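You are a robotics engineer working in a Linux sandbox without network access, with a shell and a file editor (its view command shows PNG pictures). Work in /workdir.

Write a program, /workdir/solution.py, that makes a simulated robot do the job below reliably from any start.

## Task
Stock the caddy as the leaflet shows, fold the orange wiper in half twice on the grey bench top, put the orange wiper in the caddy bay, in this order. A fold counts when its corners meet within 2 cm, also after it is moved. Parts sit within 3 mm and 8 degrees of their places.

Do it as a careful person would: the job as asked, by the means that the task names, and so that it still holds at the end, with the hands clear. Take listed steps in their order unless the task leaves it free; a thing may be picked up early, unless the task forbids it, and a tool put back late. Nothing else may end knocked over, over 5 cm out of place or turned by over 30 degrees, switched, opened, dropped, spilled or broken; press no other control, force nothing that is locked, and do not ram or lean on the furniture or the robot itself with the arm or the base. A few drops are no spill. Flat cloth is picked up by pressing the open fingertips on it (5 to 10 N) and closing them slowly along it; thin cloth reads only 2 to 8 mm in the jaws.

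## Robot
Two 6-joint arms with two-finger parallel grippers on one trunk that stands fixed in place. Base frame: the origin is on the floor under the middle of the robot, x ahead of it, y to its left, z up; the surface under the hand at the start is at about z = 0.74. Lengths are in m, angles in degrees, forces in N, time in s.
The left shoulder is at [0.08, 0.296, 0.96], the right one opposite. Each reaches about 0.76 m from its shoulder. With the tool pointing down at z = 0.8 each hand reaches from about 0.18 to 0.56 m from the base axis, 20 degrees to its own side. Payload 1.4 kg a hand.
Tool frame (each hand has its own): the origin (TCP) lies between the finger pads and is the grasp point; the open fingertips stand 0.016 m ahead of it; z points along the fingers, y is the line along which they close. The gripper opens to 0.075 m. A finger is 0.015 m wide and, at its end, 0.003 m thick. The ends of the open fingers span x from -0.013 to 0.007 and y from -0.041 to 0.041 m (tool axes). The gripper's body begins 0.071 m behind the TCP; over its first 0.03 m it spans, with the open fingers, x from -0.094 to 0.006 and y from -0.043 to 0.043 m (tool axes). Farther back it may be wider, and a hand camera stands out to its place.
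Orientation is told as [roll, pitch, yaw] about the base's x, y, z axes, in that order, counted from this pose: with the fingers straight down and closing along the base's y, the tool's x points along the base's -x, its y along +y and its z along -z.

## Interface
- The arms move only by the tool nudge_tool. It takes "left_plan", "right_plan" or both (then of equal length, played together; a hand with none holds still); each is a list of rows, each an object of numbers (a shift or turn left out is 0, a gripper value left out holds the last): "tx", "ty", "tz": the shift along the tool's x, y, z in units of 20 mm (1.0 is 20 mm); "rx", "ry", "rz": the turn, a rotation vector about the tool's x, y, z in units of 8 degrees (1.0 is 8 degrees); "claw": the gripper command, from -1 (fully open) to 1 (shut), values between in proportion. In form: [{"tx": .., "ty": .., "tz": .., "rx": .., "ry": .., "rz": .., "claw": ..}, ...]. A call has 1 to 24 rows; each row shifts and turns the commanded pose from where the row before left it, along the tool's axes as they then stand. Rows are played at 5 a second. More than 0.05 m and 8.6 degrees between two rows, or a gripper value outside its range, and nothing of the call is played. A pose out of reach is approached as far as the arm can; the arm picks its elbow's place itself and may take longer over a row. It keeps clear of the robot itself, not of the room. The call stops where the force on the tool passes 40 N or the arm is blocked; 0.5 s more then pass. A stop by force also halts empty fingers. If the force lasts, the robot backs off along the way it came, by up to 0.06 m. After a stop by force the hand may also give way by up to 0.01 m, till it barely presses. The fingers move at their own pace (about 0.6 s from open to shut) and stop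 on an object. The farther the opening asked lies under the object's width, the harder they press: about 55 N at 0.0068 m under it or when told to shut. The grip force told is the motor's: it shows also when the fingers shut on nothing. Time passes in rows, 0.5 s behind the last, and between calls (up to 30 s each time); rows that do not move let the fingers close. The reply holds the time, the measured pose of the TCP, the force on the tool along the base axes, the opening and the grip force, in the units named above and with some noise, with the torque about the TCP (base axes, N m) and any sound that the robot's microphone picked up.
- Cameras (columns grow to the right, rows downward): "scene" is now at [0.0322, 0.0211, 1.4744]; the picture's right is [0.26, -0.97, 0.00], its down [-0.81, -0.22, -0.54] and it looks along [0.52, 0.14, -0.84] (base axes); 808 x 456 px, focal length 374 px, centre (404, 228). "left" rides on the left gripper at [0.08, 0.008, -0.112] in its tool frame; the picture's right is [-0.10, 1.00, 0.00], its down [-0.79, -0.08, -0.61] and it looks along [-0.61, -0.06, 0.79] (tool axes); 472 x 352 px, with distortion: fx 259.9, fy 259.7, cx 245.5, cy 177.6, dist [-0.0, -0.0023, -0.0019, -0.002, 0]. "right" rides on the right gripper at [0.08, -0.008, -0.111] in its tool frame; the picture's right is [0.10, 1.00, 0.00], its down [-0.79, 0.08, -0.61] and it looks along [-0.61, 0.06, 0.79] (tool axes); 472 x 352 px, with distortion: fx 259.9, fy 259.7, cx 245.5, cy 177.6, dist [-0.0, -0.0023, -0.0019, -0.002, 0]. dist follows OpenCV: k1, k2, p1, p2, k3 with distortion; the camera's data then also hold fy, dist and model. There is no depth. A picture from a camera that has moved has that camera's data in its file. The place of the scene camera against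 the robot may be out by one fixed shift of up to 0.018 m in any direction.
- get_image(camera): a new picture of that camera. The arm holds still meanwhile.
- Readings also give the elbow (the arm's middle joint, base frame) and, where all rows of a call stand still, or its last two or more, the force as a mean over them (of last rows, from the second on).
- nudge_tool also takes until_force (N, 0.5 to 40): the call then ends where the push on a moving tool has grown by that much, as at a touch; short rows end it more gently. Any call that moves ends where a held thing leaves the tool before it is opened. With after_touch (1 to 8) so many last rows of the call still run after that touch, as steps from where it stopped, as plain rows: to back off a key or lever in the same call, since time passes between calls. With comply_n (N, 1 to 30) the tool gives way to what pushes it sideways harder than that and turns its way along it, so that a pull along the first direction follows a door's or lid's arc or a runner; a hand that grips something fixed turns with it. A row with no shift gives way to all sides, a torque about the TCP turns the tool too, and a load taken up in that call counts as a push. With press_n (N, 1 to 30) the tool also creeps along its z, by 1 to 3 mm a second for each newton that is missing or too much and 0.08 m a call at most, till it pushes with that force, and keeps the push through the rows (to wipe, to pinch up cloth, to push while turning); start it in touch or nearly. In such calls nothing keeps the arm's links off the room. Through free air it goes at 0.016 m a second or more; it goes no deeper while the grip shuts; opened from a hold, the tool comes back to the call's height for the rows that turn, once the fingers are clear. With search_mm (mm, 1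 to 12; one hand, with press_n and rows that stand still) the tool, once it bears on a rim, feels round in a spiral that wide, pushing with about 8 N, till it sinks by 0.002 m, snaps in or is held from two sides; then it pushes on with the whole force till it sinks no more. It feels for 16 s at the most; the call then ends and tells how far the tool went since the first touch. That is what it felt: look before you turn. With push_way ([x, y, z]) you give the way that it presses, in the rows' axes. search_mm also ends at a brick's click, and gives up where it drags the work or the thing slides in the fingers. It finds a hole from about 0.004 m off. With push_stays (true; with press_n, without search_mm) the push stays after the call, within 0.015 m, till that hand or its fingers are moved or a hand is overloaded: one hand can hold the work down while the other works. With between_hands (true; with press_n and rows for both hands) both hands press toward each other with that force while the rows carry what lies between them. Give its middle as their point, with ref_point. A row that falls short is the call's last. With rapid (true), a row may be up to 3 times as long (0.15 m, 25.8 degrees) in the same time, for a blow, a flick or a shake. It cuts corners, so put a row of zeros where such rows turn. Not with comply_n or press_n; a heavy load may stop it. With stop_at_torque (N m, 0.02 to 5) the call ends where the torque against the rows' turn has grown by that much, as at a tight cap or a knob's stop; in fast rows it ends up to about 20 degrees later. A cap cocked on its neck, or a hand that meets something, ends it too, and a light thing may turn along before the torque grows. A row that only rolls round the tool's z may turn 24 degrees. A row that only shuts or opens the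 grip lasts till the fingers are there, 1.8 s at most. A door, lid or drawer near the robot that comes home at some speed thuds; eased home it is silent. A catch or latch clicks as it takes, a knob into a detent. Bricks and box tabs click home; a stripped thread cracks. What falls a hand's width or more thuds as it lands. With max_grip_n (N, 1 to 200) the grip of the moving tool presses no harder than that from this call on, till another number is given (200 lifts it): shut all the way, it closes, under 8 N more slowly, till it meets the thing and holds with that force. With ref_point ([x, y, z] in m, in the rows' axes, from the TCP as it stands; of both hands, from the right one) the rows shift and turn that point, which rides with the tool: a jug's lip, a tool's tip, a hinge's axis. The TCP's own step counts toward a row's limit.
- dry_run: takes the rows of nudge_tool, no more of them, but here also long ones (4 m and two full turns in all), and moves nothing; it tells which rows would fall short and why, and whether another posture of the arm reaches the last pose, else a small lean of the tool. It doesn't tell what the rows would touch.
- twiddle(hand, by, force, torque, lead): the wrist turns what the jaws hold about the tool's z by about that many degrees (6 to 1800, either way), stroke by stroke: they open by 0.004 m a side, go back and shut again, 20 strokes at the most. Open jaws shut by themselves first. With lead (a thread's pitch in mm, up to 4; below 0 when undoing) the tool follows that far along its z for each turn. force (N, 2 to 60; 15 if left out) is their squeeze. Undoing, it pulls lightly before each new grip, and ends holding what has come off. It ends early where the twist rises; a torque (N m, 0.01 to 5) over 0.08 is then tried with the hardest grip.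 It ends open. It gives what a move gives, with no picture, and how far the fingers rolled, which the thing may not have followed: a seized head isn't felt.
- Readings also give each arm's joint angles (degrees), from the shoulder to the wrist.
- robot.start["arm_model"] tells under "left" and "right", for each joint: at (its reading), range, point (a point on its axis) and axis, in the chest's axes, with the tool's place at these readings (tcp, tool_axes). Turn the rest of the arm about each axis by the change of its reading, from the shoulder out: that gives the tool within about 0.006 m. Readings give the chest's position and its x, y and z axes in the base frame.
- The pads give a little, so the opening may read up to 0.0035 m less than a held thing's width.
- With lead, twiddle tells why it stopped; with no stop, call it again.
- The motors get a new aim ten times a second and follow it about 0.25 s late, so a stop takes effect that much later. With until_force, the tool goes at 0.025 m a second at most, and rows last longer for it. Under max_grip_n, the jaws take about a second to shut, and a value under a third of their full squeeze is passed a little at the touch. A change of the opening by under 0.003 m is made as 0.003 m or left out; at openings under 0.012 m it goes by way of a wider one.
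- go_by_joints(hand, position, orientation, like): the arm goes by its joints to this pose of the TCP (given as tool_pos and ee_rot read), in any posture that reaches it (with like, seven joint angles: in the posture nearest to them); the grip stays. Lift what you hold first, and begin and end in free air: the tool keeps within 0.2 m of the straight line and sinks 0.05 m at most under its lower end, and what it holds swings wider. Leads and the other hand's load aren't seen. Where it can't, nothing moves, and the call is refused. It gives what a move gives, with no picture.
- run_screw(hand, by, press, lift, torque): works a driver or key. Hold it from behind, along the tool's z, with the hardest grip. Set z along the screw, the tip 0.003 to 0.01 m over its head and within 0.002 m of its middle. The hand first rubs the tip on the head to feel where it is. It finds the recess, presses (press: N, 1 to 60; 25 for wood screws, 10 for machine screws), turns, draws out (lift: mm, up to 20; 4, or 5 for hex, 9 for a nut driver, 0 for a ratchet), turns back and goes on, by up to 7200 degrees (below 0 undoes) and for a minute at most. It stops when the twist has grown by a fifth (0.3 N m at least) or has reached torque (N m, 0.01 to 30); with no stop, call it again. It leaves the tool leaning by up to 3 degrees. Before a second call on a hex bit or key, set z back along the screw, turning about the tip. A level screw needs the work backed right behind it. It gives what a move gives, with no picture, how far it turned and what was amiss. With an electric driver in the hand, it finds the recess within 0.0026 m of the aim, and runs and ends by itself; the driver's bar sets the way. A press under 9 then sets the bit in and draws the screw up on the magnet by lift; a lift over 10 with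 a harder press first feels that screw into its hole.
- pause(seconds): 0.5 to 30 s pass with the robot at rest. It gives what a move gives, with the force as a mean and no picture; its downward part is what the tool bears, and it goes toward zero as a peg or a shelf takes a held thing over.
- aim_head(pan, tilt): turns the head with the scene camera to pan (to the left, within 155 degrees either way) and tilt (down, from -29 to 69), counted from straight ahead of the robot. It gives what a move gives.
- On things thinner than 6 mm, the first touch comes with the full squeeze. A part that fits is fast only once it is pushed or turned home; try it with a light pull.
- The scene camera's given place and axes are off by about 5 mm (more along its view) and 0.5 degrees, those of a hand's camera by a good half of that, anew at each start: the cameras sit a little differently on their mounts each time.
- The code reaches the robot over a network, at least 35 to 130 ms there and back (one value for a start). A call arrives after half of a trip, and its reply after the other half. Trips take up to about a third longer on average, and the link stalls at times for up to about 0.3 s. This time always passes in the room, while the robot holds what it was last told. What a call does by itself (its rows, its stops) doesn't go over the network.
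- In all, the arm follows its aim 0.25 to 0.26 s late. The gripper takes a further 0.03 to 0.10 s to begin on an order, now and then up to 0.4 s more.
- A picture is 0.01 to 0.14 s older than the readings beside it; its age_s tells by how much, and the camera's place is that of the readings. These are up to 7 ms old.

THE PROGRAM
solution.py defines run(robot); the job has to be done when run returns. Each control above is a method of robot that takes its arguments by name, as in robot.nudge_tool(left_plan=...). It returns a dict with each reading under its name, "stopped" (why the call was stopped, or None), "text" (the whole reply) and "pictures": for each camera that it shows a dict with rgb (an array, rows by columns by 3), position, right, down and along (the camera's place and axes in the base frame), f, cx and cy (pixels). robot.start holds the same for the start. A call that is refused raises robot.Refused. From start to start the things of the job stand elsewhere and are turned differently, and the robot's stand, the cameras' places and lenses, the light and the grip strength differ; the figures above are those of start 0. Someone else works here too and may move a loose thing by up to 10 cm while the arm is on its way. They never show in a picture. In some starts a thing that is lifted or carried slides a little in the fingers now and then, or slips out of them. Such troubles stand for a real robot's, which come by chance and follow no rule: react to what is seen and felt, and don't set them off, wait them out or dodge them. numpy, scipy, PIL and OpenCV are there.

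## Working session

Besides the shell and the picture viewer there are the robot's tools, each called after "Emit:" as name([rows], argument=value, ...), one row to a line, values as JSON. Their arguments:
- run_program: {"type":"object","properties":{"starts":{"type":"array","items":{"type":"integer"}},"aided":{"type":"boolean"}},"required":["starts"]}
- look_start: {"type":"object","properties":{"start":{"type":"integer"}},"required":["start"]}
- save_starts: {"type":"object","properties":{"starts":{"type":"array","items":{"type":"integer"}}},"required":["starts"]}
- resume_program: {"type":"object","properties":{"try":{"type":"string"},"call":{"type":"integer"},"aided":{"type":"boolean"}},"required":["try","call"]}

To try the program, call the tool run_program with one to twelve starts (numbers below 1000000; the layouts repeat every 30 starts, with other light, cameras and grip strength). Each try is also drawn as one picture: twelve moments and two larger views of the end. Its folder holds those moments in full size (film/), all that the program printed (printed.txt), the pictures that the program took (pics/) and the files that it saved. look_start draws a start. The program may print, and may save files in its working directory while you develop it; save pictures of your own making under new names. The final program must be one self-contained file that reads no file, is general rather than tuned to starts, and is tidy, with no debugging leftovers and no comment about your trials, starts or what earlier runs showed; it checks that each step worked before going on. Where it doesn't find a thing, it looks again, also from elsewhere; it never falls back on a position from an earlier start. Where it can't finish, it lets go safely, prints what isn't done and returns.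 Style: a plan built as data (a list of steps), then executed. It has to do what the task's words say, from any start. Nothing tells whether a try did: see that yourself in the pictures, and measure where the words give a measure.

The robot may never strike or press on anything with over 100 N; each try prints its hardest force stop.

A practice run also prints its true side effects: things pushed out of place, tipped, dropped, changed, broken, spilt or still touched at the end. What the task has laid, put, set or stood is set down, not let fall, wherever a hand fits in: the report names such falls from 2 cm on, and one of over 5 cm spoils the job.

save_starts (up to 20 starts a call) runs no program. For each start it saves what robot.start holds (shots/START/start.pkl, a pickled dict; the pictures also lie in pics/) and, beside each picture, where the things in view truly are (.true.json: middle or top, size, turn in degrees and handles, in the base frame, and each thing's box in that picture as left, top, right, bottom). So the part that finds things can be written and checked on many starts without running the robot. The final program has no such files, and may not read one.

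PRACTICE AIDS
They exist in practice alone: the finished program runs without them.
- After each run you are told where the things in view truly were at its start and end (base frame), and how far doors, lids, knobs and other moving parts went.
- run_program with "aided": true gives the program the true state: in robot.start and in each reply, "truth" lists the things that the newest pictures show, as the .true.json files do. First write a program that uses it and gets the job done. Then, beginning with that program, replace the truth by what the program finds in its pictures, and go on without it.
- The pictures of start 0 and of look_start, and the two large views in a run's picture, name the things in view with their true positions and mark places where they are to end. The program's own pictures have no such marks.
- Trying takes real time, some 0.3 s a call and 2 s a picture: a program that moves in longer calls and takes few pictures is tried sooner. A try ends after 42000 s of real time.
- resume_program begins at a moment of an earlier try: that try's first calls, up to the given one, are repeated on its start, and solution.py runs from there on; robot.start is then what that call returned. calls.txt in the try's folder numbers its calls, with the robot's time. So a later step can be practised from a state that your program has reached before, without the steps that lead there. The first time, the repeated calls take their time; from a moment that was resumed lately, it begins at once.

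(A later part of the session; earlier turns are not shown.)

```bash
cd /workdir/dev; cat dbg.py; cat src/40_room.py
```

```text
# ---- dev only
import pickle as _pk, time as _time, os as _os
np.set_printoptions(precision=4, suppress=True, linewidth=200)
class _D: n=0; t0=_time.time(); truth={}; calls=0; time=0; on=True; last=None; tag=''
def dbg(*a):
    if _D.on: print(f'[{_time.time()-_D.t0:.0f}s c{_D.calls} t{_D.time}]',*a,file=open('log.txt','a'))
    else: print(*a)
def dbg_move(rig,hand,reply,options):
    arm=rig.arms[hand]
    print(f'c{_D.calls} t{reply["time"]}',hand,'at',arm.point,'off',np.round((arm.read[:3,3]-pose_at(hand,arm.aim)[:3,3])*1e3,1),np.round(arm.angles-arm.aim,2),'F',arm.force,'open',arm.opening,options,reply['stopped'],
          [l for l in reply['text'].split('\n') if not l.startswith(('left_','right_','time:','chest','head pan')) and 'joints allow' not in l],file=open('moves.txt','a'))
def dbg_view(rig,camera,view):
    d=dict(vars(view)); d['rgb']=np.clip(np.round(view.rgb),0,255).astype(np.uint8)
    view.n=_D.n
    _pk.dump(dict(view=d,cam=camera,truth=_D.truth,calls=_D.calls),open(f'v{_D.n:03d}_{camera}.pkl','wb')); _D.n+=1
def dbg_save(name,**k):
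    if _D.on: _pk.dump(k,open(f's{_D.n:03d}_{name}.pkl','wb'))
def dbg_img(name,im):
    if _D.on: cv2.imwrite(f'i{_D.n:03d}_{name}.png',np.clip(im,0,255).astype(np.uint8)[...,::-1])
class Rec:
    def __init__(s,r):
        s._r=r; s.start=r.start; s.Refused=r.Refused; s._t(r.start)
    def _t(s,rep):
        _D.last=rep; _D.time=rep.get('time',_D.time)
        _D.truth={**_D.truth,**{t['name']:t for t in rep.get('truth') or []}}
    def __getattr__(s,n):
        def f(**k):
            rep=getattr(s._r,n)(**k); _D.calls+=1; s._t(rep); return rep
        return f
def load_view(f):
    d=_pk.load(open(f,'rb')); v=View.__new__(View); vars(v).update(d['view']); v.rgb=v.rgb.astype(np.float32); v.truth=d['truth']; v.cam=d['cam']; v.calls=d['calls']; return v
def start_sig(robot):
    p=robot.start['pictures']; return tuple(np.round(np.r_[p['scene']['position'],robot.start['head pan, tilt']],3).tolist())
def dev_setup(robot,park=True):
    rig=Rig(robot); sig=start_sig(robot) if 'left' in robot.start.get('pictures',{}) else None
    if park:
        rig.swing({h:park_pose(h) for h in SIDE}); rig.take(robot.aim_head(pan=0,tilt=57))
    if sig in _CAL or (sig is None and _USE):
        c=_CAL[sig or _USE]
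        for h,a in rig.arms.items(): a.errors,a.camera_error=map(np.array,c['arms'][h])
        rig.scene_error=np.array(c['scene']); caddy=np.array(c['caddy'])
    else:
        view=rig.look('scene'); seen=find_caddy(view)
        caddy=calibrate(rig,dev_room(seen))
        rig.scene_error=fit_scene_camera(view,caddy,seen)
    dbg_save('cal',sig=sig,caddy=caddy,arms={h:(a.errors,a.camera_error) for h,a in rig.arms.items()},scene=rig.scene_error)
    _D.caddy=caddy
    return rig,caddy
def mine(points): return np.array(points)
def W(tag=''):
    if 'orange wiper' not in _D.truth: return
    w=_D.truth['orange wiper']; c=mine(w['own_corners']); dbg('wiper',tag,np.round(c,3).tolist(),w['lies_open'],w['top_z'],'sides',np.round(np.linalg.norm(c-np.roll(c,1,0),axis=1),3)); return c
def dev_room(caddy):
    cx,cy=caddy[:2,3]
    lx,ly=_D.truth['leaflet']['centre'][:2] if 'leaflet' in _D.truth else (cx+0.35,cy-0.08)
    return Room(caddy,cx-0.19,cy+0.385,pose_of([lx,ly,BENCH_Z])@turn_about_z(_D.truth['leaflet']['yaw']+90 if 'leaflet' in _D.truth else 0)@small_motion([-0.097,0,0,0,np.radians(LEAFLET_LEAN),0]),{**{k:Part(k,at_height(carry(caddy,k.socket),BAY_Z)) for k in KINDS},**{k.name:Part(k,at_height(_D.truth[k.name]['centre'],BENCH_Z)) for k in KINDS if k.name in _D.truth}})
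def FE(tag):
    c=W(tag)
    if c is None: return
    d=lambda i,j:np.linalg.norm(c[i]-c[j]); dbg(tag,'fold1 err',np.round(min([d(0,1),d(2,3)],[d(0,3),d(1,2)],key=max),4),'all',round(max(d(i,j) for i in range(4) for j in range(i)),4))
def survey(rig,tag):
    o=Outline(rig.look('scene')); dbg('#',tag,round(o.area,4)); dbg('tips',[(np.round(c.point[:2],3).tolist(),round(c.angle),c.lengths.tolist(),round(float(c.blunt),3)) for c in o.corners]); FE('# '+tag); return o
def SE(tag):
    c=W(tag)
    if c is None: return
    pairs=min([(0,1),(3,2)],[(0,3),(1,2)],key=lambda ps:max(np.linalg.norm(c[i]-c[j]) for i,j in ps))
    u=unit(at_height(c[list(pairs[0])].mean(0)-c[list(pairs[1])].mean(0),0)); u*=np.sign(u[0]); w=np.cross(u,UP)
    dbg('strip errors (along, out)',[(np.round(c[i,:2],3).tolist(),np.round(1e3*np.array([(c[i]-c[j])@u,(c[i]-c[j])@w,c[i,2]-c[j,2]])).tolist()) for i,j in pairs])
# ---------------------------------------------------------------- keeping clear

# Balls along an arm: shares of shoulder, elbow and the two wrist points, and the radius.
ARM_BALLS = np.array([(0, 1 - s, s, 0, 0.045) for s in np.linspace(0, 1.06, 6)] + [(0, 0, 0.3, 0.7, 0.042)])
WRIST_MOTOR = 0.055, 0.03
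TRUNK = (-0.3, -0.44, 0.825), (0.166, 0.44, 0.94)
# The leaflet's frame stands in the middle of its lower edge and leans back with it.
LEAFLET_LEAN, LEAFLET_BOX = 35.0, ((0, -0.215, -0.02), (0.3, 0.215, 0.33))
TWEAKS = np.array(list(product(range(-70, 71, 10), range(-70, 71, 10), (-30, 0, 30))), float)


def other(hand):
    return "left" if hand == "right" else "right"


def box_distance(points, low, high):
    outside = np.maximum(np.subtract(low, points), points - high)
    return np.linalg.norm(np.maximum(outside, 0), axis=-1) + np.minimum(outside.max(-1), 0)


def arm_balls(hand, points, axes, opening):
    """Middles and radii of balls that fill hand and arm at these tool points and axes."""
    balls = hand_balls(hand, opening)
    joints = arm_points(hand, solve_arm(hand, points, axes)[0])
    root, _, first, second = np.moveaxis(joints, -2, 0)
    motor = second + WRIST_MOTOR[0] * unit(np.cross(second - first, np.cross(UP, root - arm_root(hand))))
    middles = [points[..., None, :] + balls[:, :3] @ np.swapaxes(axes, -1, -2), ARM_BALLS[:, :4] @ joints, motor[..., None, :]]
    return np.concatenate(middles, -2), np.r_[balls[:, 3], ARM_BALLS[:, 4], WRIST_MOTOR[1]]


def balls_at(hand, pose, opening=0.04):
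    return arm_balls(hand, pose[:3, 3], pose[:3, :3], opening)


def balls_apart(balls, others):
    """The least gap between an arm in many postures and the other one, with the berth that the robot keeps."""
    (middles, radii), (other_middles, other_radii) = balls, others
    berth = np.select([radii > 0.04, radii > 0.025], [0.02, 0.008])
    gaps = (cdist(middles.reshape(-1, 3), other_middles) - other_radii - berth).min(1)
    return (gaps.reshape(middles.shape[:-1]) - radii - berth).min(-1)


@dataclass
class Room:
    """What stands on and around the bench."""

    caddy: np.ndarray
    front: float
    wall: float
    leaflet: np.ndarray
    parts: dict = field(default_factory=dict)
    goes: list = field(default_factory=list)

    def distance(self, points, but=None):
        """How far points are from everything other than the bench top."""
        local = carry(np.linalg.inv(self.caddy), points)
        outer = box_distance(local, np.r_[-CADDY_HALF, 0], np.r_[CADDY_HALF, DECK_Z])
        bay = box_distance(local - BAY_MIDDLE, (-BAY_HALF, -BAY_HALF, 0), (BAY_HALF, BAY_HALF, 2))
        gaps = [np.maximum(outer, -bay), self.wall - points[..., 1], box_distance(points, *TRUNK),
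                box_distance(carry(np.linalg.inv(self.leaflet), points), *LEAFLET_BOX)]
        return np.min(gaps + [part.distance(points) for kind, part in self.parts.items() if kind != but], 0)

    def clearance(self, balls, but=None):
        """The least gap that balls leave; the fingers' small ones may come down to the bench."""
        middles, radii = balls
        above = np.where(radii > 0.0075, middles[..., 2] - BENCH_Z, np.inf)
        return (np.minimum(self.distance(middles, but), above) - radii).min(-1)


def crowding(gaps, wanted):
    """A cost that is nothing at the wanted gap and steep toward no gap."""
    return 30 * (np.maximum(wanted - gaps, 0) / wanted) ** 2 + 300 * (gaps < 0.15 * wanted)


def plan_track(room, hand, wishes, others, opening, free_end, berth, stiffness):
    """Poses that keep the wished fingertip places, turned as little as reach and clearance need.

    The first wish is where the hand is; others lists the other arm's balls at each wish.
    stiffness tells how much a turn about each of the base's axes counts.
    """
    turns = Rotation.from_rotvec(TWEAKS, degrees=True).as_matrix()
    changes = cdist(TWEAKS, TWEAKS, "sqeuclidean") / 20**2
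    sizes = TWEAKS**2 @ stiffness / 35**2
    total, layers = np.where(sizes > 0, np.inf, 0), []
    for wish, beside in zip(wishes[1:], others[1:]):
        axes = turns @ wish[:3, :3]
        points = tip_of(wish) - tip_in(axes)
        fits = in_reach(hand, points, axes, spare=0.012, room=6)
        costs = sizes + 2000 + 5000 * np.maximum(0.012 - solve_arm(hand, points, axes)[1], 0)
        if fits.any():
            balls = arm_balls(hand, points[fits], axes[fits], opening)
            costs[fits] = (sizes[fits] + crowding(room.clearance(balls), 0.02 + berth)
                           + crowding(balls_apart(balls, beside) - 0.01, 0.025 + 2 * berth))
        through = total[:, None] + changes
        layers.append((through.argmin(0), points, axes))
        total = through.min(0) + costs
    choice, track = total.argmin() if free_end else sizes.argmin(), []
    dbg('track', hand, len(wishes), round(total[choice], 1))  #dbg
    for before, points, axes in reversed(layers):
        track.insert(0, pose_of(points[choice], axes[choice]))
        choice = before[choice]
    return track


def plan_tracks(rig, room, wishes, jaws, *how):
    """Tracks for one hand or both through equally many wished poses."""
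    count = len(next(iter(wishes.values())))
    tracks = {hand: [arm.pose] + list(wishes.get(hand, [arm.pose] * count)) for hand, arm in rig.arms.items()}
    for hand in wishes:
        beside = [balls_at(other(hand), pose) for pose in tracks[other(hand)]]
        widest = max(rig.arms[hand].opening, jaws.get(hand, 0))
        tracks[hand][1:] = plan_track(room, hand, tracks[hand], beside, widest, *how)
    balls = {hand: [balls_at(hand, pose, rig.arms[hand].opening) for pose in track] for hand, track in tracks.items()}
    for gaps in [list(map(balls_apart, *balls.values()))] + [list(map(room.clearance, balls[hand])) for hand in wishes]:
        if min(gaps) < min(gaps[0] - 0.003, 0.0):
            dbg('gaps', np.round(gaps, 3))  #dbg
            raise Trouble("there is no free way for the arms")
    return {hand: tracks[hand][1:] for hand in wishes}


def follow(rig, room, wishes, free_end=True, stiffness=(1, 1, 1), **options):
    """Take hands through wished poses; where the robot refuses a posture, go on with a wider berth."""
    for berth in (0.0, 0.015, 0.03):
        tracks = plan_tracks(rig, room, wishes, options.get("jaws", {}), free_end, berth, stiffness)
        stopped = rig.move(tracks, **options)
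        if stopped != "out of reach":
            break
        done = np.argmin(sum(cdist([tip_of(pose) for pose in way], [tip_of(rig.arms[hand].pose)])
                             for hand, way in wishes.items()))
        wishes = {hand: way[done:] for hand, way in wishes.items()}
    if stopped or max(gap(rig.arms[hand].pose, track[-1])[0] for hand, track in tracks.items()) > 0.045:
        raise Trouble(f"a move was cut short ({stopped or 'out of reach'})")


def heading_for(hand, pose):
    """The tool's heading if it were stood upright, counted from the way that its arm points."""
    x, z = pose[:3, 0], pose[:3, 2]
    radial = heading_of(pose[:3, 3] - arm_root(hand))
    return radial + wrapped(heading_of(-x - x[2] / (1 - z[2]) * (z - UP)) - radial)


def turning(hand, start, end, share):
    """Axes part of the way between two poses, going round by the side that the wrist allows."""
    first, last = heading_for(hand, start), heading_for(hand, end)
    untwisted = blend(start @ turn_about_z(first), end @ turn_about_z(last), share)
    return (untwisted @ turn_about_z(-first - share * (last - first)))[:3, :3]


def tip_in(axes):
    """The point between the fingertips' rear edges, at the height of their lowest point, from the TCP."""
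    return axes @ (FINGER_END + [0.007, 0, 0]) - UP * 0.015 * np.maximum(axes[..., 2:, 0], 0)


def tip_of(pose):
    return pose[:3, 3] + tip_in(pose[:3, :3])


def at_tip(tip, axes):
    return pose_of(tip - tip_in(axes), axes)


def arch(hand, start, end, height, count=8):
    """Wished poses that rise to a height, cross over and come down."""
    first, last = tip_of(start), tip_of(end)
    tops = [at_height(tip, max(tip[2], height)) for tip in (first, last)]
    shares = np.linspace(0, 1, count - 1)
    return [at_tip(tops[0] + share * (tops[1] - tops[0]), turning(hand, start, end, share)) for share in shares] + [end]


def travel(rig, room, goals, height=BENCH_Z + 0.13, **options):
    """Take hands to poses: over an arch of a height, or directly where they are close by."""
    gaps = np.array([gap(rig.arms[hand].pose, goal) for hand, goal in goals.items()])
    close_by = (gaps < (0.06, 50)).all()
    ways = {hand: arch(hand, rig.arms[hand].pose, goal, 0 if close_by else height, 3 if close_by else 8) for hand, goal in goals.items()}
    follow(rig, room, ways, free_end=False, **options)
```

```bash
cd /workdir/dev; cat > c53.py <<'EOF'
def run(robot):
    rig,caddy=dev_setup(robot,park=False); room=dev_room(caddy); rig.look('scene'); room=dev_room(caddy)
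    c0=W('start')
    for (x,y),weight,opening in (((0.43,-0.125),12,0.04),((0.43,-0.125),22,0.04),((0.43,-0.125),10,0.072),((0.43,-0.125),20,0.02)):
        p=Pinch(np.array([x,y,WIPER_Z+0.002]),level(0),opening,weight=weight)
        try:
            holds=choose_holds(room,{'right':[p]},rig.arms['left'].balls)
            hover_over(rig,room,holds,0.03); rig.look('right'); c0=W('before')
            holds=close_on(rig,holds)
        except Trouble as e: dbg('TROUBLE',e)
        rig.shift({'right':0.02*UP}); rig.look('right'); c=W('lifted'); dbg('RESULT',weight,opening,np.round(1e3*(c-c0)).tolist())
        h=holds['right']
        rig.move({'right':[shifted(h.pose(0),0.012*UP)]})
        touch_down(rig,{'right':h.pose(0)},{'right':5})
        ops=line(0.003,opening+0.003,10)
        rig.press({'right':[h.pose()]*10},{'right':[-6*UP]*10},{'right':np.minimum(ops,0.075)})
        lift_off(rig,{'right':6},0.03)
EOF
./B.sh c53.py '' 4
```

```text
(no output)
```

Emit:
resume_program(try="128_start4", call=95, aided=true)

```text
start 4: the program ran to its end; ended at 297 s after 72 calls; force stops 0; side effects: none; picture: runs/129_start4/film.png
truly, at the start (base frame, m): oil bottle middle [0.644, 0.328, 0.784], turned 156.0 degrees; spirit bottle middle [0.38, 0.391, 0.778], turned 57.0 degrees; grease pot middle [0.551, 0.257, 0.764], turned 90.0 degrees; polish bottle middle [0.31, 0.408, 0.774], turned 50.0 degrees; swab tube middle [0.603, 0.235, 0.78], turned -153.0 degrees; brass brush middle [0.478, 0.303, 0.781], turned -66.0 degrees; go gauge middle [0.411, 0.321, 0.773], turned -60.0 degrees; loupe middle [0.293, 0.254, 0.761], turned 95.0 degrees; no-go gauge middle [0.303, 0.348, 0.773], turned -78.0 degrees; bristle brush middle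 [0.462, 0.245, 0.781], turned -114.0 degrees; orange wiper middle [0.481, -0.258, 0.769], its own corners [[0.482, -0.264, 0.741], [0.432, -0.335, 0.745], [0.512, -0.3, 0.741], [0.541, -0.16, 0.742]], 18% lying open; grey bench top top [0.598, -0.11, 0.74], turned -90.0 degrees; caddy bay top [0.398, 0.105, 0.744], turned -90.0 degrees; care caddy middle [0.448, 0.105, 0.752], turned -90.0 degrees
truly, at the end (base frame, m): oil bottle middle [0.644, 0.328, 0.784], turned 156.0 degrees; spirit bottle middle [0.38, 0.391, 0.778], turned 57.0 degrees; grease pot middle [0.551, 0.257, 0.764], turned 90.0 degrees; polish bottle middle [0.31, 0.408, 0.774], turned 50.0 degrees; swab tube middle [0.603, 0.235, 0.78], turned -153.0 degrees; brass brush middle [0.478, 0.303, 0.781], turned -66.0 degrees; go gauge middle [0.411, 0.321, 0.773], turned -60.0 degrees; loupe middle [0.293, 0.254, 0.761], turned 95.0 degrees; no-go gauge middle [0.303, 0.348, 0.773], turned -78.0 degrees; bristle brush middle [0.462, 0.245, 0.781], turned -114.0 degrees; orange wiper middle [0.424, -0.132, 0.747], its own corners [[0.556, -0.188, 0.741], [0.52, -0.204, 0.75], [0.35, -0.227, 0.741], [0.304, -0.16, 0.741]], 41% lying open; caddy bay top [0.398, 0.105, 0.744], turned -90.0 degrees; care caddy middle [0.448, 0.105, 0.752], turned -90.0 degrees; leaflet middle [0.79, 0.092, 0.873], turned -93.0 degrees
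```

```bash
cd /workdir/dev; ./L.sh 1 'closed \[0|touch'; python3 full.py 4 0.7 129:2,3,5,6,8,9,11,12
```

```text
== 129_start4
c5 touch {'right': (([-7.1, -1.3, -3.2]), ([-0.1, -0.2, 12.8]))}
c9 closed [0.002]
c11 RESULT 12 0.04 [[-2.0, 5.0, 0.0], [-28.0, 2.0, 1.0], [16.0, -8.0, 0.0], [0.0, -1.0, 0.0]]
c16 touch {'right': (([-1.8, 0. , -2.3]), ([ 0.1, -0.2, 7.9]))}
c24 touch {'right': (([-2.2, 0.1, -4.3]), ([-0.1, -0.7, 21.4]))}
c29 closed [0.002]
c31 RESULT 22 0.04 [[0.0, 0.0, 0.0], [-11.0, 0.0, 1.0], [20.0, -9.0, 0.0], [0.0, 0.0, 0.0]]
c35 touch {'right': (([-0.1, 0.8, -1.4]), ([-0.1, 0.7, 6.1]))}
c43 touch {'right': (([-2.9, 0.2, -3.1]), ([-0.4, 0.5, 13.1]))}
c47 closed [0.0044]
c49 RESULT 10 0.072 [[-18.0, 4.0, 0.0], [-15.0, 8.0, -1.0], [56.0, 0.0, 0.0], [20.0, 5.0, 0.0]]
c52 touch {'right': (([-1.5, -0.8, -2.7]), ([ 0.1, -0.6, 8.2]))}
c59 touch {'right': (([-6.8, -1.5, -3.4]), ([ 0.6, 0.3, 21.1]))}
c64 closed [0.0033]
c66 RESULT 20 0.02 [[-5.0, 6.0, 0.0], [-8.0, 5.0, 1.0], [-2.0, 1.0, 0.0], [0.0, 0.0, 0.0]]
c70 touch {'right': (([-1.4, -0.8, -1.5]), ([-0.2, -1. , 5.2]))}
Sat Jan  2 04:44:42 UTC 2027
```

View /workdir/view/v.png

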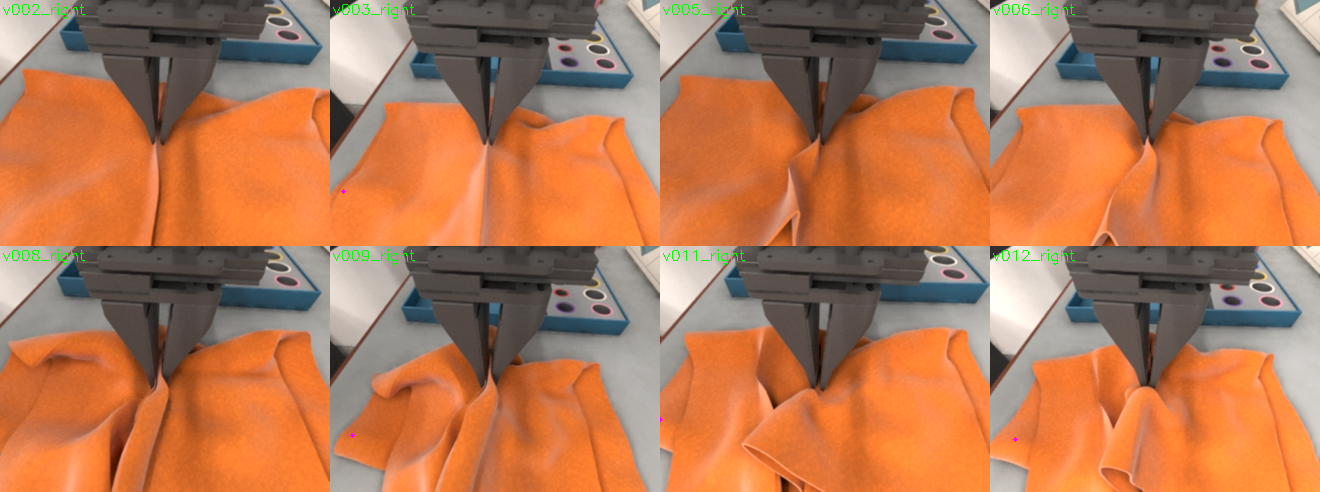

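```bash
cd /workdir/dev; cp src/66_folding.py old_66k.py; python3 - <<'EOF'
import re
s=open('src/66_folding.py').read()
s=s.replace("LAYING = [","TRAILING = [(0.215, 0.168), (0.185, 0.135), (0.145, 0.105), (0.1, 0.075), (0.055, 0.045), (0.02, 0.024), (0, 0.012)]\nLAYING = [")
s=s.replace("""    hang_and_lay(rig, room, middle, holds, offsets, place, HALF_DRAWING)
    open_along(rig, -place.inward, 0.0)
""","""    hang_and_lay(rig, room, middle, holds, offsets, place, TRAILING)
    open_along(rig, -place.inward, 0.0)
""")
i=s.index('def fold_second'); j=s.index('def stow_wiper')
s=s[:i]+'''def waist_of(outline):
    """The line across the middle of the doubled cloth."""
    return Hem({hand: outline.frame[np.argsort(outline.frame @ level(90 * side))[2:]].mean(0) for hand, side in SIDE.items()})


def waist_pinches(waist, hand):
    """A pleat on the crease for the left hand; for the right one, a gather that takes both open edges."""
    if hand == "left":
        return [Pinch(waist.corners[hand] + 0.002 * waist.along, waist.inward, facing=waist.along)]
    return edge_gathers(Hem.running(waist.corners[hand] - 0.016 * waist.inward, heading_of(waist.inward), 1), "left")[:1]


def fold_second(rig, room, outline):
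    """Lift the doubled cloth by its waist until the halves hang, and lay them down with the corners toward the robot."""
    waist = waist_of(outline)
    place = Hem.running(working_corner(room) + [0.22, -0.01, 0], -90, waist.length, mirrored=True)
    holds, offsets = take_hem(rig, room, waist, hem_holds(room, waist, waist_pinches), sighted=False)
    hang_and_lay(rig, room, waist, holds, offsets, place, TRAILING)
    open_along(rig, -place.inward, 0.0)


'''+s[j:]
s=s.replace('''def lies_halved(room, outline):
    return lies_folded(room, outline, WIPER_SIDE)''','''def lies_halved(room, outline):
    waist = waist_of(outline)
    return bool(outline.misfit(HALF_SIDE, WIPER_SIDE) < 0.022 and waist.length < 0.18 and hem_holds(room, waist, waist_pinches))''')
open('src/66_folding.py','w').write(s)
EOF
cat src/60_wiper.py | sed -n '1,137p'; grep -n "def working_corner" -A6 src/64_spreading.py; cat t_f.py
```

```text
# ---------------------------------------------------------------- seeing the wiper

WIPER_SIDE = 0.292
WIPER_Z = BENCH_Z + 0.002
WIPER_CHART = Chart((0.10, -0.85), (0.90, 0.40), 0.001)


def wiper_cover(view):
    """For each pixel the share that the wiper takes up."""
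    red, green, blue = np.moveaxis(view.smooth + 5, -1, 0)
    orange = (red > 2.0 * blue) & (red > 1.45 * green) & (green > 1.27 * blue)
    core = ndimage.binary_opening(orange, np.ones((4, 4)))
    if core.sum() < 250:
        raise Trouble("the wiper is not seen")
    warm = view.rgb[..., 1] - view.rgb[..., 2]
    usual = blurred(warm * core, 4) / np.maximum(blurred(core, 4), 1e-6)
    usual = np.where(ndimage.binary_dilation(core, iterations=12), usual, np.inf)
    return np.where(core, 1, np.clip(warm / np.maximum(usual, 0.5 * np.median(warm[core])), 0, 1)).astype(np.float32)


@dataclass
class Corner:
    """Where two straight stretches of an outline meet: their directions from there, their lengths."""

    point: np.ndarray
    ways: np.ndarray
    lengths: np.ndarray
    blunt: float
    index: int

    @property
    def angle(self):
        return np.degrees(np.arccos(self.ways[0] @ self.ways[1]))


def line_through(points):
    """The middle and direction of the line that fits points, and their greatest distance from it."""
    offsets = points - points.mean(0)
    way = np.linalg.svd(offsets, full_matrices=False)[2][0]
    return points.mean(0), way * np.sign(way @ offsets[-1]), np.abs(np.cross(offsets, way)[:, 2]).max()


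def crossing(a, a_way, b, b_way):
    return a + a_way * np.cross(b - a, b_way)[2] / np.cross(a_way, b_way)[2]


class Outline:
    """The wiper's outline as if it all lay at one height, counter-clockwise from above.

    With near, it is the outline of the piece that shows most around that point.
    """

    def __init__(self, view, near=None, z=WIPER_Z):
        pixels = view.project(WIPER_CHART.points(z))
        self.seen = view.inside(pixels, 0)
        if view.tool is not None:
            self.seen &= ~cover(view, view.pose, (view.tool, view.opening), grow=3)(pixels)
        mask = (view.sample(pixels, blurred(wiper_cover(view), 0.5)) > 0.5) & self.seen
        around = True if near is None else np.linalg.norm(WIPER_CHART.points(near[2]) - near, axis=-1) < 0.07
        self.mask = ndimage.binary_fill_holes(largest_patch(mask, around))
        if self.mask.sum() < 1000:
            raise Trouble("the wiper is not on the bench")
        border = cv2.findContours(self.mask.astype(np.uint8), cv2.RETR_EXTERNAL, cv2.CHAIN_APPROX_NONE)[0][0]
        places = ndimage.gaussian_filter1d(WIPER_CHART.place(border[:, 0, ::-1]), 1.5, axis=0, mode="wrap")
        run = np.cumsum(np.linalg.norm(places - np.roll(places, 1, 0), axis=1))
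        even = np.arange(0, run[-1], 0.001)
        self.points = np.c_[np.stack([np.interp(even, run, each) for each in places.T], 1), np.full(len(even), z)]
        self.sure = WIPER_CHART.read(ndimage.minimum_filter(self.seen, 7), self.points) > 0.5
        self.sure &= ~view.hidden(self.points)
        self.area = self.mask.sum() * WIPER_CHART.cell**2
        self.middle = at_height(WIPER_CHART.place(np.argwhere(self.mask).mean(0)), z)

    def farthest(self, heading):
        return self.points[(self.points @ level(heading)).argmax()]

    def inward_at(self, tip):
        """The heading from a tip of the outline into the cloth."""
        return heading_of(self.points[np.linalg.norm(self.points - tip, axis=1) < 0.03].mean(0) - tip)

    @cached_property
    def depth(self):
        return ndimage.distance_transform_edt(self.mask) * WIPER_CHART.cell

    @cached_property
    def corners(self):
        before, after = (unit(np.roll(self.points, shift, 0) - self.points) for shift in (20, -20))
        bend = np.degrees(np.arctan2(np.cross(-before, after)[:, 2], -(before * after).sum(1)))
        corners = []
        for index in np.flatnonzero((bend == ndimage.maximum_filter1d(bend, 41, mode="wrap")) & (bend > 45)):
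            sides = [(index + way * np.arange(8, 320)) % len(bend) for way in (1, -1)]
            if not all(self.sure[side[5:22]].all() for side in sides):
                continue
            lengths = [max(n for n in range(20, 313, 4) if n == 20 or line_through(self.points[side[:n]])[2] < 0.004)
                       for side in sides]
            (a, a_way, _), (b, b_way, _) = (line_through(self.points[side[:min(n, 50)]]) for side, n in zip(sides, lengths))
            point = crossing(a, a_way, b, b_way)
            corners.append(Corner(point, np.array([a_way, b_way]), (np.array(lengths) + 8) / 1000,
                                  np.linalg.norm(self.points - point, axis=1).min(), index))
        return corners

    @cached_property
    def frame(self):
        """The corners of the four straight lines that fit best, counter-clockwise."""
        corners = np.c_[cv2.boxPoints(cv2.minAreaRect(self.points[:, :2].astype(np.float32))), [self.middle[2]] * 4]
        corners = corners[np.argsort(heading_of(corners - self.middle))]
        for reach in (0.04, 0.015, 0.008):
            lines = []
            for start, side in zip(corners, np.roll(corners, -1, 0) - corners):
                share = (self.points - start) @ side / (side @ side)
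                near = (np.abs(share - 0.5) < 0.42) & (np.abs(np.cross(self.points - start, unit(side))[:, 2]) < reach)
                lines.append(line_through(self.points[near])[:2] if near.sum() > 20 else (start, unit(side)))
            corners = np.array([crossing(*lines[k - 1], *lines[k]) for k in range(4)])
        return corners

    def misfit(self, length, width):
        """By how much the outline departs from a rectangle of this size."""
        sides = np.roll(self.frame, -1, 0) - self.frame
        lengths = np.linalg.norm(sides, axis=1)
        outside = np.cross(self.points[:, None] - self.frame, unit(sides))[..., 2].max(1)
        skew = abs(unit(sides[0] - sides[2]) @ (sides[1] - sides[3])) / 2
        dbg('misfit', lengths, round(outside.max(), 4), round(outside.min(), 4), round(skew, 4))  #dbg
        return max(min(np.abs(lengths - np.roll([length, width] * 2, k)).max() for k in (0, 1)),
                   outside.max(), -outside.min() / 2, skew / 2)


def corners_seen(views, near, inward, within):
    """The square corners that pictures show near a point, with the cloth on their inward side."""
    corners = []
    for view in views:
        with suppress(Trouble):
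            found = [corner for corner in Outline(view, near).corners if np.linalg.norm(corner.point - near) < within
                     and abs(corner.angle - 90) < 30 and unit(corner.ways.sum(0)) @ unit(inward) > 0.8]
            dbg('seen', view.n, [(c.point[:2], round(c.angle), c.lengths, round(c.blunt, 3)) for c in found])  #dbg
            corners += found
    return corners


10:def working_corner(room):
11-    """Where the near left corner of the wiper is to lie: beside the caddy, in reach of both hands."""
12-    return np.array([max(room.front + 0.015, 0.275), min(room.caddy[1, 3] - CADDY_HALF[1] - SIDE_GAP, 0), WIPER_Z])
13-
14-
15-def pleats_near(room, outline, tip, hem=None, inset=0.011):
16-    """For some directions, or along a hem, the pleat nearest to a tip that has both fingertips on the cloth."""
from mock import *
from rooms import *
quiet()
lib.FE=lambda *a:None
def fake(rig,holds):
    for h,hold in holds.items(): rig.put(h,shifted(hold.pose(0),0.025*UP))
    return holds
lib.close_on=fake; lib.Outline=lambda *a:None; lib.corner_offsets=lambda *a:(0,0); lib.near_hem=Hem.near; lib.far_hem=lambda o:Hem({"left":o.frame[2],"right":o.frame[1]},True)
class O:
    def __init__(s,x0,x1,y0,y1): s.frame=np.array([[x0,y0,WIPER_Z],[x1,y0,WIPER_Z],[x1,y1,WIPER_Z],[x0,y1,WIPER_Z]])
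for n in (25,22,1,2,4,5,10,6):
    room=room_of(n,True); wc=working_corner(room); print('==',n,room.caddy[:2,3]); x,y=wc[:2]
    for f,o in ((fold_first,O(x+.006,x+.298,y-.277,y+.015)),(fold_second,O(x+.015,x+.307,y-.146,y)),(stow_wiper,O(x+.015,x+.16,y-.156,y-.01))):
        rig=MockRig()
        try: f(rig,room,o); print(f.__name__,[desc(a.pose) for a in rig.arms.values()],end=' '); report(rig,room,0)
        except Trouble as e: print(f.__name__,'TROUBLE',e)
```

```bash
cd /workdir/dev; sed -i 's/O(x+.015,x+.16,y-.156,y-.01)/O(x+.07,x+.22,y-.156,y-.01)/' t_f.py; python3 build.py dev; timeout 500 python3 t_f.py 2>&1 | cut -c1-200; ./B.sh c50t.py '1,3' 4
```

```text
== 25 [0.348 0.055]
chosen 2.7724848177940467 [(-90, 20), (-90, 0)]
chosen 200 None
fold_first ['tip[ 0.3 -0.1  0.8] hd3 tilt30>-88', 'tip[ 0.56 -0.1   0.8 ] hd-4 tilt22>63'] rows 76 worst spare,clear,gap [0.0119 0.0137 0.0563]
chosen 16.069670115467325 [(-90, 30), (0, -15)]
fold_second ['tip[ 0.51 -0.09  0.8 ] hd-106 tilt43>-31', 'tip[ 0.52 -0.21  0.8 ] hd0 tilt5>0'] rows 65 worst spare,clear,gap [0.0247 0.0104 0.0343]
chosen 7.878798388000899 [(-45, 45), (35, -10)]
stow_wiper ['tip[0.24 0.11 0.8 ] hd-61 tilt50>-87', 'tip[ 0.24 -0.    0.8 ] hd36 tilt19>-162'] rows 71 worst spare,clear,gap [0.0247 0.0115 0.0321]
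== 22 [0.398 0.055]
chosen 2.7724848177940467 [(-90, 20), (-90, 0)]
chosen 200 None
fold_first ['tip[ 0.3 -0.1  0.8] hd3 tilt30>-88', 'tip[ 0.56 -0.1   0.8 ] hd-4 tilt22>27'] rows 76 worst spare,clear,gap [0.0123 0.0165 0.0369]
chosen 9.170556871816729 [(-90, 30), (0, -15)]
fold_second ['tip[ 0.51 -0.09  0.8 ] hd-96 tilt31>-73', 'tip[ 0.51 -0.21  0.8 ] hd2 tilt11>117'] 56 tip[ 0.51 -0.1   0.76] hd-96 tilt32>-73 sp0.028 cl0.010|tip[ 0.52 -0.21  0.76] hd2 tilt11>114 sp0.00
58 tip[ 0.51 -0.1   0.76] hd-96 tilt32>-73 sp0.024 cl0.008|tip[ 0.52 -0.21  0.76] hd2 tilt11>114 sp0.000 cl0.022 gap0.043
60 tip[ 0.52 -0.1   0.76] hd-96 tilt32>-73 sp0.020 cl0.007|tip[ 0.52 -0.21  0.76] hd2 tilt11>114 sp0.000 cl0.022 gap0.041
62 tip[ 0.52 -0.1   0.76] hd-96 tilt32>-73 sp0.020 cl0.007|tip[ 0.52 -0.21  0.76] hd2 tilt11>114 sp0.000 cl0.022 gap0.041
64 tip[ 0.52 -0.1   0.77] hd-96 tilt32>-73 sp0.019 cl0.016|tip[ 0.52 -0.21  0.77] hd2 tilt11>114 sp-0.000 cl0.029 gap0.041
rows 66 worst spare,clear,gap [-0.      0.0071  0.0343]
chosen 12.083621482484821 [(-35, 30), (55, 45)]
stow_wiper ['tip[0.29 0.11 0.8 ] hd-32 tilt22>-49', 'tip[ 0.29 -0.    0.8 ] hd48 tilt40>64'] rows 68 worst spare,clear,gap [0.0462 0.015  0.0302]
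== 1 [0.398 0.105]
chosen 3.081757539666264 [(-90, 5), (-90, 0)]
chosen 200 None
fold_first ['tip[ 0.3  -0.05  0.8 ] hd1 tilt31>-80', 'tip[ 0.56 -0.05  0.8 ] hd-4 tilt22>27'] rows 78 worst spare,clear,gap [0.0135 0.0256 0.0422]
chosen 9.243674449476302 [(-90, 30), (0, -15)]
fold_second ['tip[ 0.51 -0.04  0.8 ] hd-103 tilt35>-38', 'tip[ 0.52 -0.16  0.8 ] hd1 tilt11>64'] rows 66 worst spare,clear,gap [0.0168 0.0212 0.0342]
chosen 11.547228641689667 [(-35, 5), (45, 45)]
stow_wiper ['tip[0.29 0.16 0.8 ] hd-35 tilt7>-154', 'tip[0.29 0.05 0.8 ] hd39 tilt38>54'] rows 62 worst spare,clear,gap [0.0367 0.0161 0.0264]
== 2 [0.448 0.055]
chosen 2.7724848177940467 [(-90, 20), (-90, 0)]
chosen 200 None
fold_first ['tip[ 0.3 -0.1  0.8] hd3 tilt30>-88', 'tip[ 0.56 -0.1   0.8 ] hd-4 tilt22>63'] rows 76 worst spare,clear,gap [0.0119 0.0165 0.0563]
chosen 2.5876607209357867 [(-90, 35), (0, 0)]
fold_second ['tip[ 0.51 -0.09  0.8 ] hd-103 tilt40>-64', 'tip[ 0.52 -0.21  0.8 ] hd-0 tilt0>-170'] rows 64 worst spare,clear,gap [0.0036 0.0124 0.0348]
chosen 7.878798388000899 [(-45, 45), (35, -10)]
stow_wiper ['tip[0.34 0.11 0.8 ] hd-45 tilt45>-45', 'tip[ 0.34 -0.    0.8 ] hd38 tilt19>167'] rows 68 worst spare,clear,gap [0.0174 0.0157 0.0321]
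== 4 [0.448 0.105]
chosen 3.081757539666264 [(-90, 5), (-90, 0)]
chosen 200 None
fold_first ['tip[ 0.3  -0.05  0.8 ] hd1 tilt31>-80', 'tip[ 0.56 -0.05  0.8 ] hd-4 tilt32>72'] rows 79 worst spare,clear,gap [0.0135 0.0256 0.0422]
chosen 2.6618050753820177 [(-90, 35), (0, 0)]
fold_second ['tip[ 0.51 -0.04  0.8 ] hd-103 tilt40>-64', 'tip[ 0.52 -0.16  0.8 ] hd0 tilt0>-165'] 54 tip[ 0.51 -0.05  0.76] hd-104 tilt40>-64 sp0.099 cl0.015|tip[ 0.52 -0.16  0.76] hd-0 tilt1>15 sp0.0
56 tip[ 0.52 -0.05  0.76] hd-104 tilt40>-64 sp0.095 cl0.012|tip[ 0.53 -0.16  0.76] hd-0 tilt1>15 sp-0.000 cl0.066 gap0.045
58 tip[ 0.52 -0.05  0.76] hd-104 tilt40>-64 sp0.095 cl0.012|tip[ 0.53 -0.16  0.76] hd-0 tilt1>15 sp0.000 cl0.066 gap0.045
60 tip[ 0.52 -0.05  0.77] hd-104 tilt40>-64 sp0.094 cl0.017|tip[ 0.53 -0.16  0.77] hd-0 tilt1>15 sp0.000 cl0.076 gap0.045
rows 62 worst spare,clear,gap [-0.      0.0122  0.0345]
chosen 7.871484178223055 [(-45, 45), (35, -10)]
stow_wiper ['tip[0.34 0.16 0.8 ] hd-45 tilt45>-45', 'tip[0.34 0.05 0.8 ] hd36 tilt9>153'] rows 62 worst spare,clear,gap [0.0123 0.0155 0.0319]
== 5 [0.448 0.205]
chosen 3.8419809600268344 [(-90, 0), (-90, 0)]
chosen 200 None
fold_first ['tip[ 0.3  -0.01  0.8 ] hd-2 tilt20>-90', 'tip[ 0.56 -0.02  0.8 ] hd-4 tilt32>72'] 76 tip[ 0.3  -0.01  0.8 ] hd-2 tilt20>-89 sp0.161 cl0.037|tip[ 0.56 -0.02  0.8 ] hd-4 tilt32>71 sp0.005 c
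rows 77 worst spare,clear,gap [0.0047 0.0317 0.0437]
chosen 2.7374634638349282 [(-90, 35), (0, 0)]
fold_second ['tip[ 0.51 -0.01  0.8 ] hd-109 tilt45>-54', 'tip[ 0.52 -0.13  0.8 ] hd0 tilt10>0'] 56 tip[ 0.52 -0.01  0.76] hd-110 tilt45>-54 sp0.145 cl0.003|tip[ 0.53 -0.13  0.76] hd-0 tilt11>1 sp0.031
58 tip[ 0.52 -0.01  0.76] hd-110 tilt45>-54 sp0.145 cl0.003|tip[ 0.53 -0.13  0.76] hd-0 tilt11>1 sp0.031 cl0.067 gap0.046
60 tip[ 0.52 -0.01  0.77] hd-110 tilt45>-54 sp0.145 cl0.003|tip[ 0.53 -0.13  0.77] hd-0 tilt11>1 sp0.030 cl0.077 gap0.046
rows 62 worst spare,clear,gap [0.024  0.0027 0.0343]
chosen 7.8165510891645305 [(-45, 45), (35, -10)]
stow_wiper ['tip[0.34 0.26 0.8 ] hd-45 tilt45>-45', 'tip[0.34 0.15 0.8 ] hd35 tilt14>83'] rows 63 worst spare,clear,gap [0.0077 0.0151 0.0318]
== 10 [0.498 0.055]
chosen 3.710052737069347 [(-90, 30), (-90, 0)]
chosen 11.62510112454449 [(-15, 50), (0, 25)]
fold_first ['tip[ 0.35 -0.1   0.8 ] hd14 tilt42>-42', 'tip[ 0.61 -0.1   0.8 ] hd-6 tilt28>45'] rows 78 worst spare,clear,gap [0.0093 0.0278 0.0344]
chosen 2.6432356623558624 [(-90, 35), (0, 0)]
fold_second ['tip[ 0.56 -0.09  0.8 ] hd-103 tilt40>-64', 'tip[ 0.57 -0.21  0.8 ] hd0 tilt10>0'] rows 64 worst spare,clear,gap [0.0001 0.0137 0.0322]
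chosen 7.881793113249923 [(-45, 45), (35, -10)]
stow_wiper ['tip[0.39 0.11 0.8 ] hd-45 tilt45>-45', 'tip[ 0.39 -0.    0.8 ] hd36 tilt9>153'] rows 69 worst spare,clear,gap [0.0152 0.0157 0.0321]
== 6 [0.498 0.155]
chosen 3.9850269668668656 [(-90, 10), (-90, 0)]
chosen 7.70413354202225 [(-15, 45), (0, 30)]
fold_first ['tip[ 0.35 -0.01  0.8 ] hd2 tilt23>-63', 'tip[ 0.61 -0.02  0.8 ] hd-9 tilt45>63'] rows 76 worst spare,clear,gap [0.0135 0.0449 0.0428]
chosen 2.8133529350362934 [(-90, 35), (0, 0)]
fold_second ['tip[ 0.56 -0.01  0.8 ] hd-103 tilt40>-64', 'tip[ 0.57 -0.13  0.8 ] hd0 tilt20>0'] rows 63 worst spare,clear,gap [0.0148 0.005  0.0307]
chosen 7.81694020814731 [(-45, 45), (35, -10)]
stow_wiper ['tip[0.39 0.21 0.8 ] hd-45 tilt45>-45', 'tip[0.39 0.1  0.8 ] hd35 tilt14>83'] rows 62 worst spare,clear,gap [0.0121 0.0153 0.0318]
```

```bash
cd /workdir/dev; sed -i 's/working_corner(room) + \[0.22, -0.01, 0\]/working_corner(room) + [0.2, -0.02, 0]/' src/66_folding.py; ./B.sh c50t.py '1,3' 4
```

```text
(no output)
```

Emit:
resume_program(try="120_start4", call=73, aided=true)

```text
start 4: the program ran to its end; ended at 213 s after 34 calls; force stops 0; side effects: none; picture: runs/130_start4/film.png
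truly, at the start (base frame, m): oil bottle middle [0.644, 0.328, 0.784], turned 156.0 degrees; spirit bottle middle [0.38, 0.391, 0.778], turned 57.0 degrees; grease pot middle [0.551, 0.257, 0.764], turned 90.0 degrees; polish bottle middle [0.31, 0.408, 0.774], turned 50.0 degrees; swab tube middle [0.603, 0.235, 0.78], turned -153.0 degrees; brass brush middle [0.478, 0.303, 0.781], turned -66.0 degrees; go gauge middle [0.411, 0.321, 0.773], turned -60.0 degrees; loupe middle [0.293, 0.254, 0.761], turned 95.0 degrees; no-go gauge middle [0.303, 0.348, 0.773], turned -78.0 degrees; bristle brush middle [0.462, 0.245, 0.781], turned -114.0 degrees; orange wiper middle [0.481, -0.258, 0.769], its own corners [[0.482, -0.264, 0.741], [0.432, -0.335, 0.745], [0.512, -0.3, 0.741], [0.541, -0.16, 0.742]], 18% lying open; grey bench top top [0.598, -0.11, 0.74], turned -90.0 degrees; caddy bay top [0.398, 0.105, 0.744], turned -90.0 degrees; care caddy middle [0.448, 0.105, 0.752], turned -90.0 degrees
truly, at the end (base frame, m): oil bottle middle [0.644, 0.328, 0.784], turned 156.0 degrees; spirit bottle middle [0.38, 0.391, 0.778], turned 57.0 degrees; grease pot middle [0.551, 0.257, 0.764], turned 90.0 degrees; polish bottle middle [0.31, 0.408, 0.774], turned 50.0 degrees; swab tube middle [0.603, 0.235, 0.78], turned -153.0 degrees; brass brush middle [0.478, 0.303, 0.781], turned -66.0 degrees; go gauge middle [0.411, 0.321, 0.773], turned -60.0 degrees; loupe middle [0.293, 0.254, 0.761], turned 95.0 degrees; no-go gauge middle [0.303, 0.348, 0.773], turned -78.0 degrees; bristle brush middle [0.462, 0.245, 0.781], turned -114.0 degrees; orange wiper middle [0.43, -0.141, 0.744], its own corners [[0.582, -0.19, 0.741], [0.566, -0.213, 0.746], [0.283, -0.216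, 0.741], [0.293, -0.208, 0.742]], 50% lying open; grey bench top top [0.598, -0.11, 0.74], turned -90.0 degrees; caddy bay top [0.398, 0.105, 0.744], turned -90.0 degrees
```

```bash
cd /workdir/dev; ./L.sh 1 'err|closed \[0|misfit|edge off|wiper (hang|down|#|closed)'; python3 full.py 5 0.68 130:4,5,7,8,9,10,11,12,13,14,15,16,17,18,19,20,21,22,23,24
```

```text
== 130_start4
c2 wiper # start [[0.591, -0.344, 0.741], [0.324, -0.364, 0.748], [0.293, -0.074, 0.741], [0.58, -0.063, 0.745]] 0.9 0.766 
c2 # start fold1 err [0.2678 0.2872] all 0.4021
c11 wiper closed [[0.591, -0.344, 0.741], [0.329, -0.363, 0.749], [0.304, -0.07, 0.741], [0.565, -0.055, 0.742]] 0.88 0.761 
c12 closed [0.0022, 0.0015]
c15 wiper hanging [[0.573, -0.306, 0.782], [0.56, -0.328, 0.792], [0.269, -0.305, 0.784], [0.283, -0.263, 0.773]] 0.17 0.922 
c15 hanging fold1 err [0.0274 0.0456] all 0.304
c18 wiper down [[0.581, -0.204, 0.741], [0.567, -0.221, 0.751], [0.273, -0.202, 0.741], [0.283, -0.203, 0.741]] 0.5 0.766 
c18 down fold1 err [0.0242 0.01 ] all 0.308
c22 wiper # fold1 [[0.585, -0.188, 0.741], [0.574, -0.206, 0.748], [0.279, -0.207, 0.741], [0.289, -0.206, 0.741]] 0.51 0.762 
c22 # fold1 fold1 err [0.0222 0.01 ] all 0.3066
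c22 strip errors (along, out) [([0.585, -0.188], [12.0, -18.0, -7.0]), ([0.289, -0.206], [10.0, -1.0, 0.0])]
c22 misfit [0.3081 0.1475 0.296 0.1479] 0.0077 -0.0073 0.0039
c22 RESULT fold1 True
c30 wiper closed [[0.584, -0.188, 0.741], [0.569, -0.207, 0.751], [0.287, -0.214, 0.741], [0.294, -0.208, 0.741]] 0.47 0.761 
c31 closed [0.0, 0.0029]
c31 TROUBLE fold2 the fingers did not catch the wiper
c34 wiper # fold2 [[0.582, -0.19, 0.741], [0.566, -0.213, 0.746], [0.283, -0.216, 0.741], [0.293, -0.208, 0.742]] 0.5 0.76 
c34 # fold2 fold1 err [0.0285 0.0128] all 0.3001
c34 misfit [0.2983 0.1546 0.2955 0.1432] 0.0058 -0.0102 0.0039
c34 RESULT fold2 False
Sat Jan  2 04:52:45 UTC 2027
```

View /workdir/view/v.png

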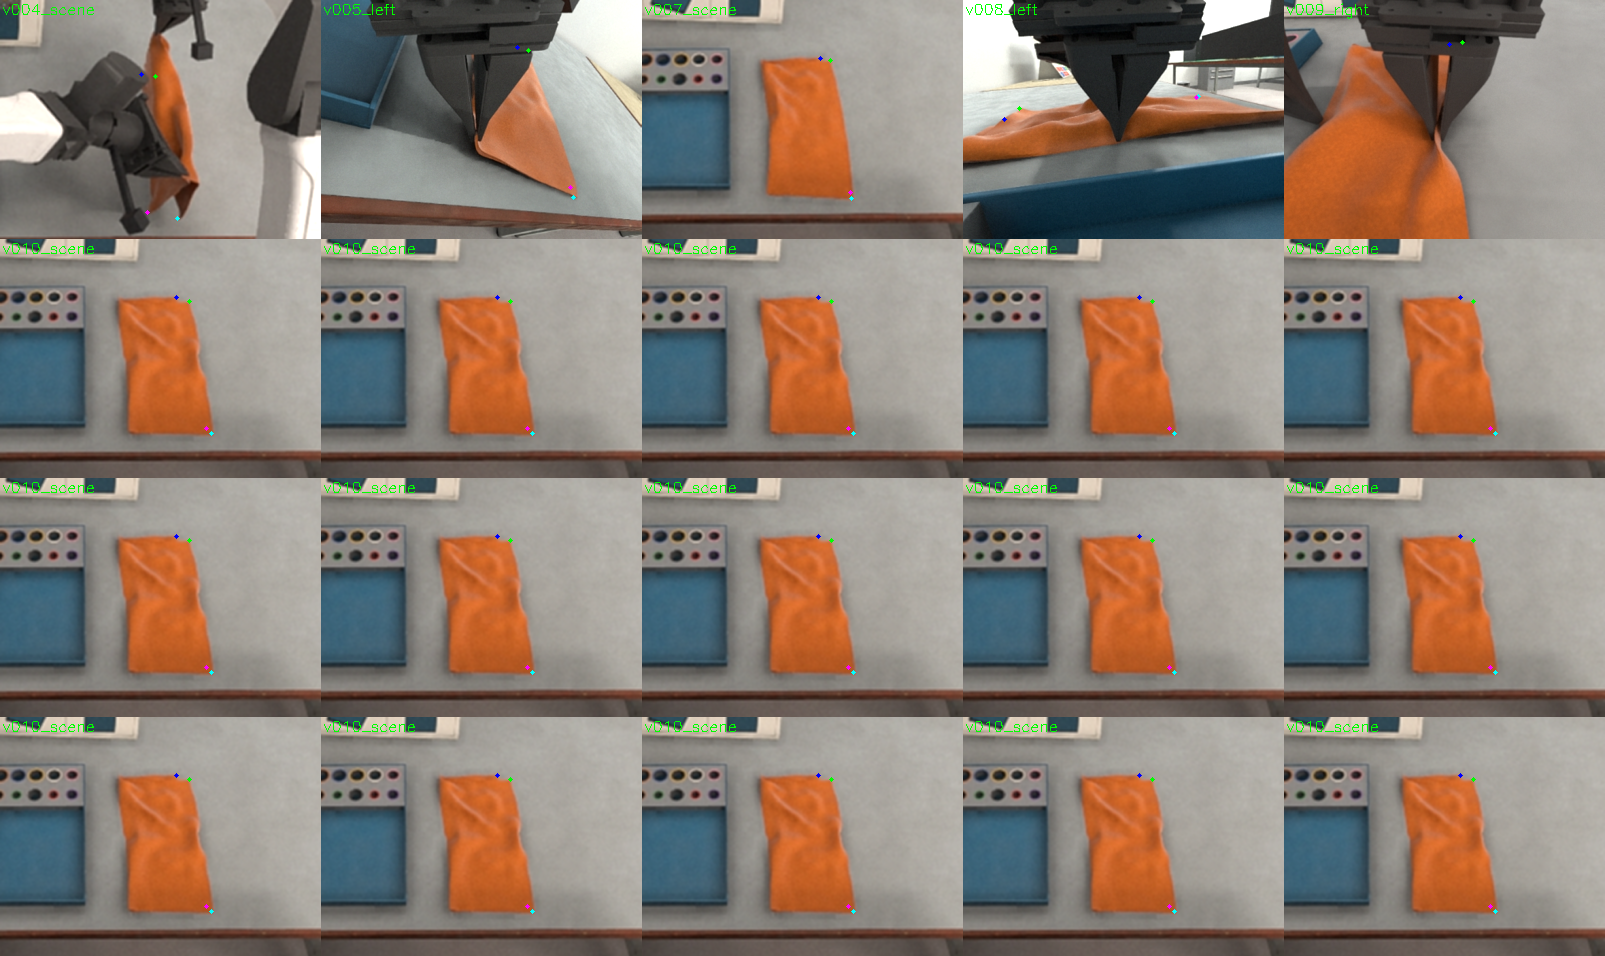

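```bash
cd /workdir/dev; python3 - <<'EOF'
s=open('src/66_folding.py').read()
s=s.replace('''    return Hem({hand: outline.frame[np.argsort(outline.frame @ level(90 * side))[2:]].mean(0) for hand, side in SIDE.items()})
''','''    waist = Hem({hand: outline.frame[np.argsort(outline.frame @ level(90 * side))[2:]].mean(0) for hand, side in SIDE.items()})
    along, across = ((outline.points - waist.middle) @ np.c_[waist.along, waist.inward]).T
    return Hem({hand: waist.middle + waist.along * np.median(np.r_[along[(np.abs(across) < 0.02) & (side * along < 0)], 0])
                for hand, side in SIDE.items()})
''').replace("waist.corners[hand] + 0.002 * waist.along","waist.corners[hand] + 0.007 * waist.along")
open('src/66_folding.py','w').write(s)
s=open('full.py').read()
s=s.replace("        n=max(min(int(n),len(fs)-1),-len(fs));","        if int(n)>=len(fs): continue\n        n=max(min(int(n),len(fs)-1),-len(fs));")
open('full.py','w').write(s)
EOF
./B.sh c50t.py '2,2' 4
```

```text
(no output)
```

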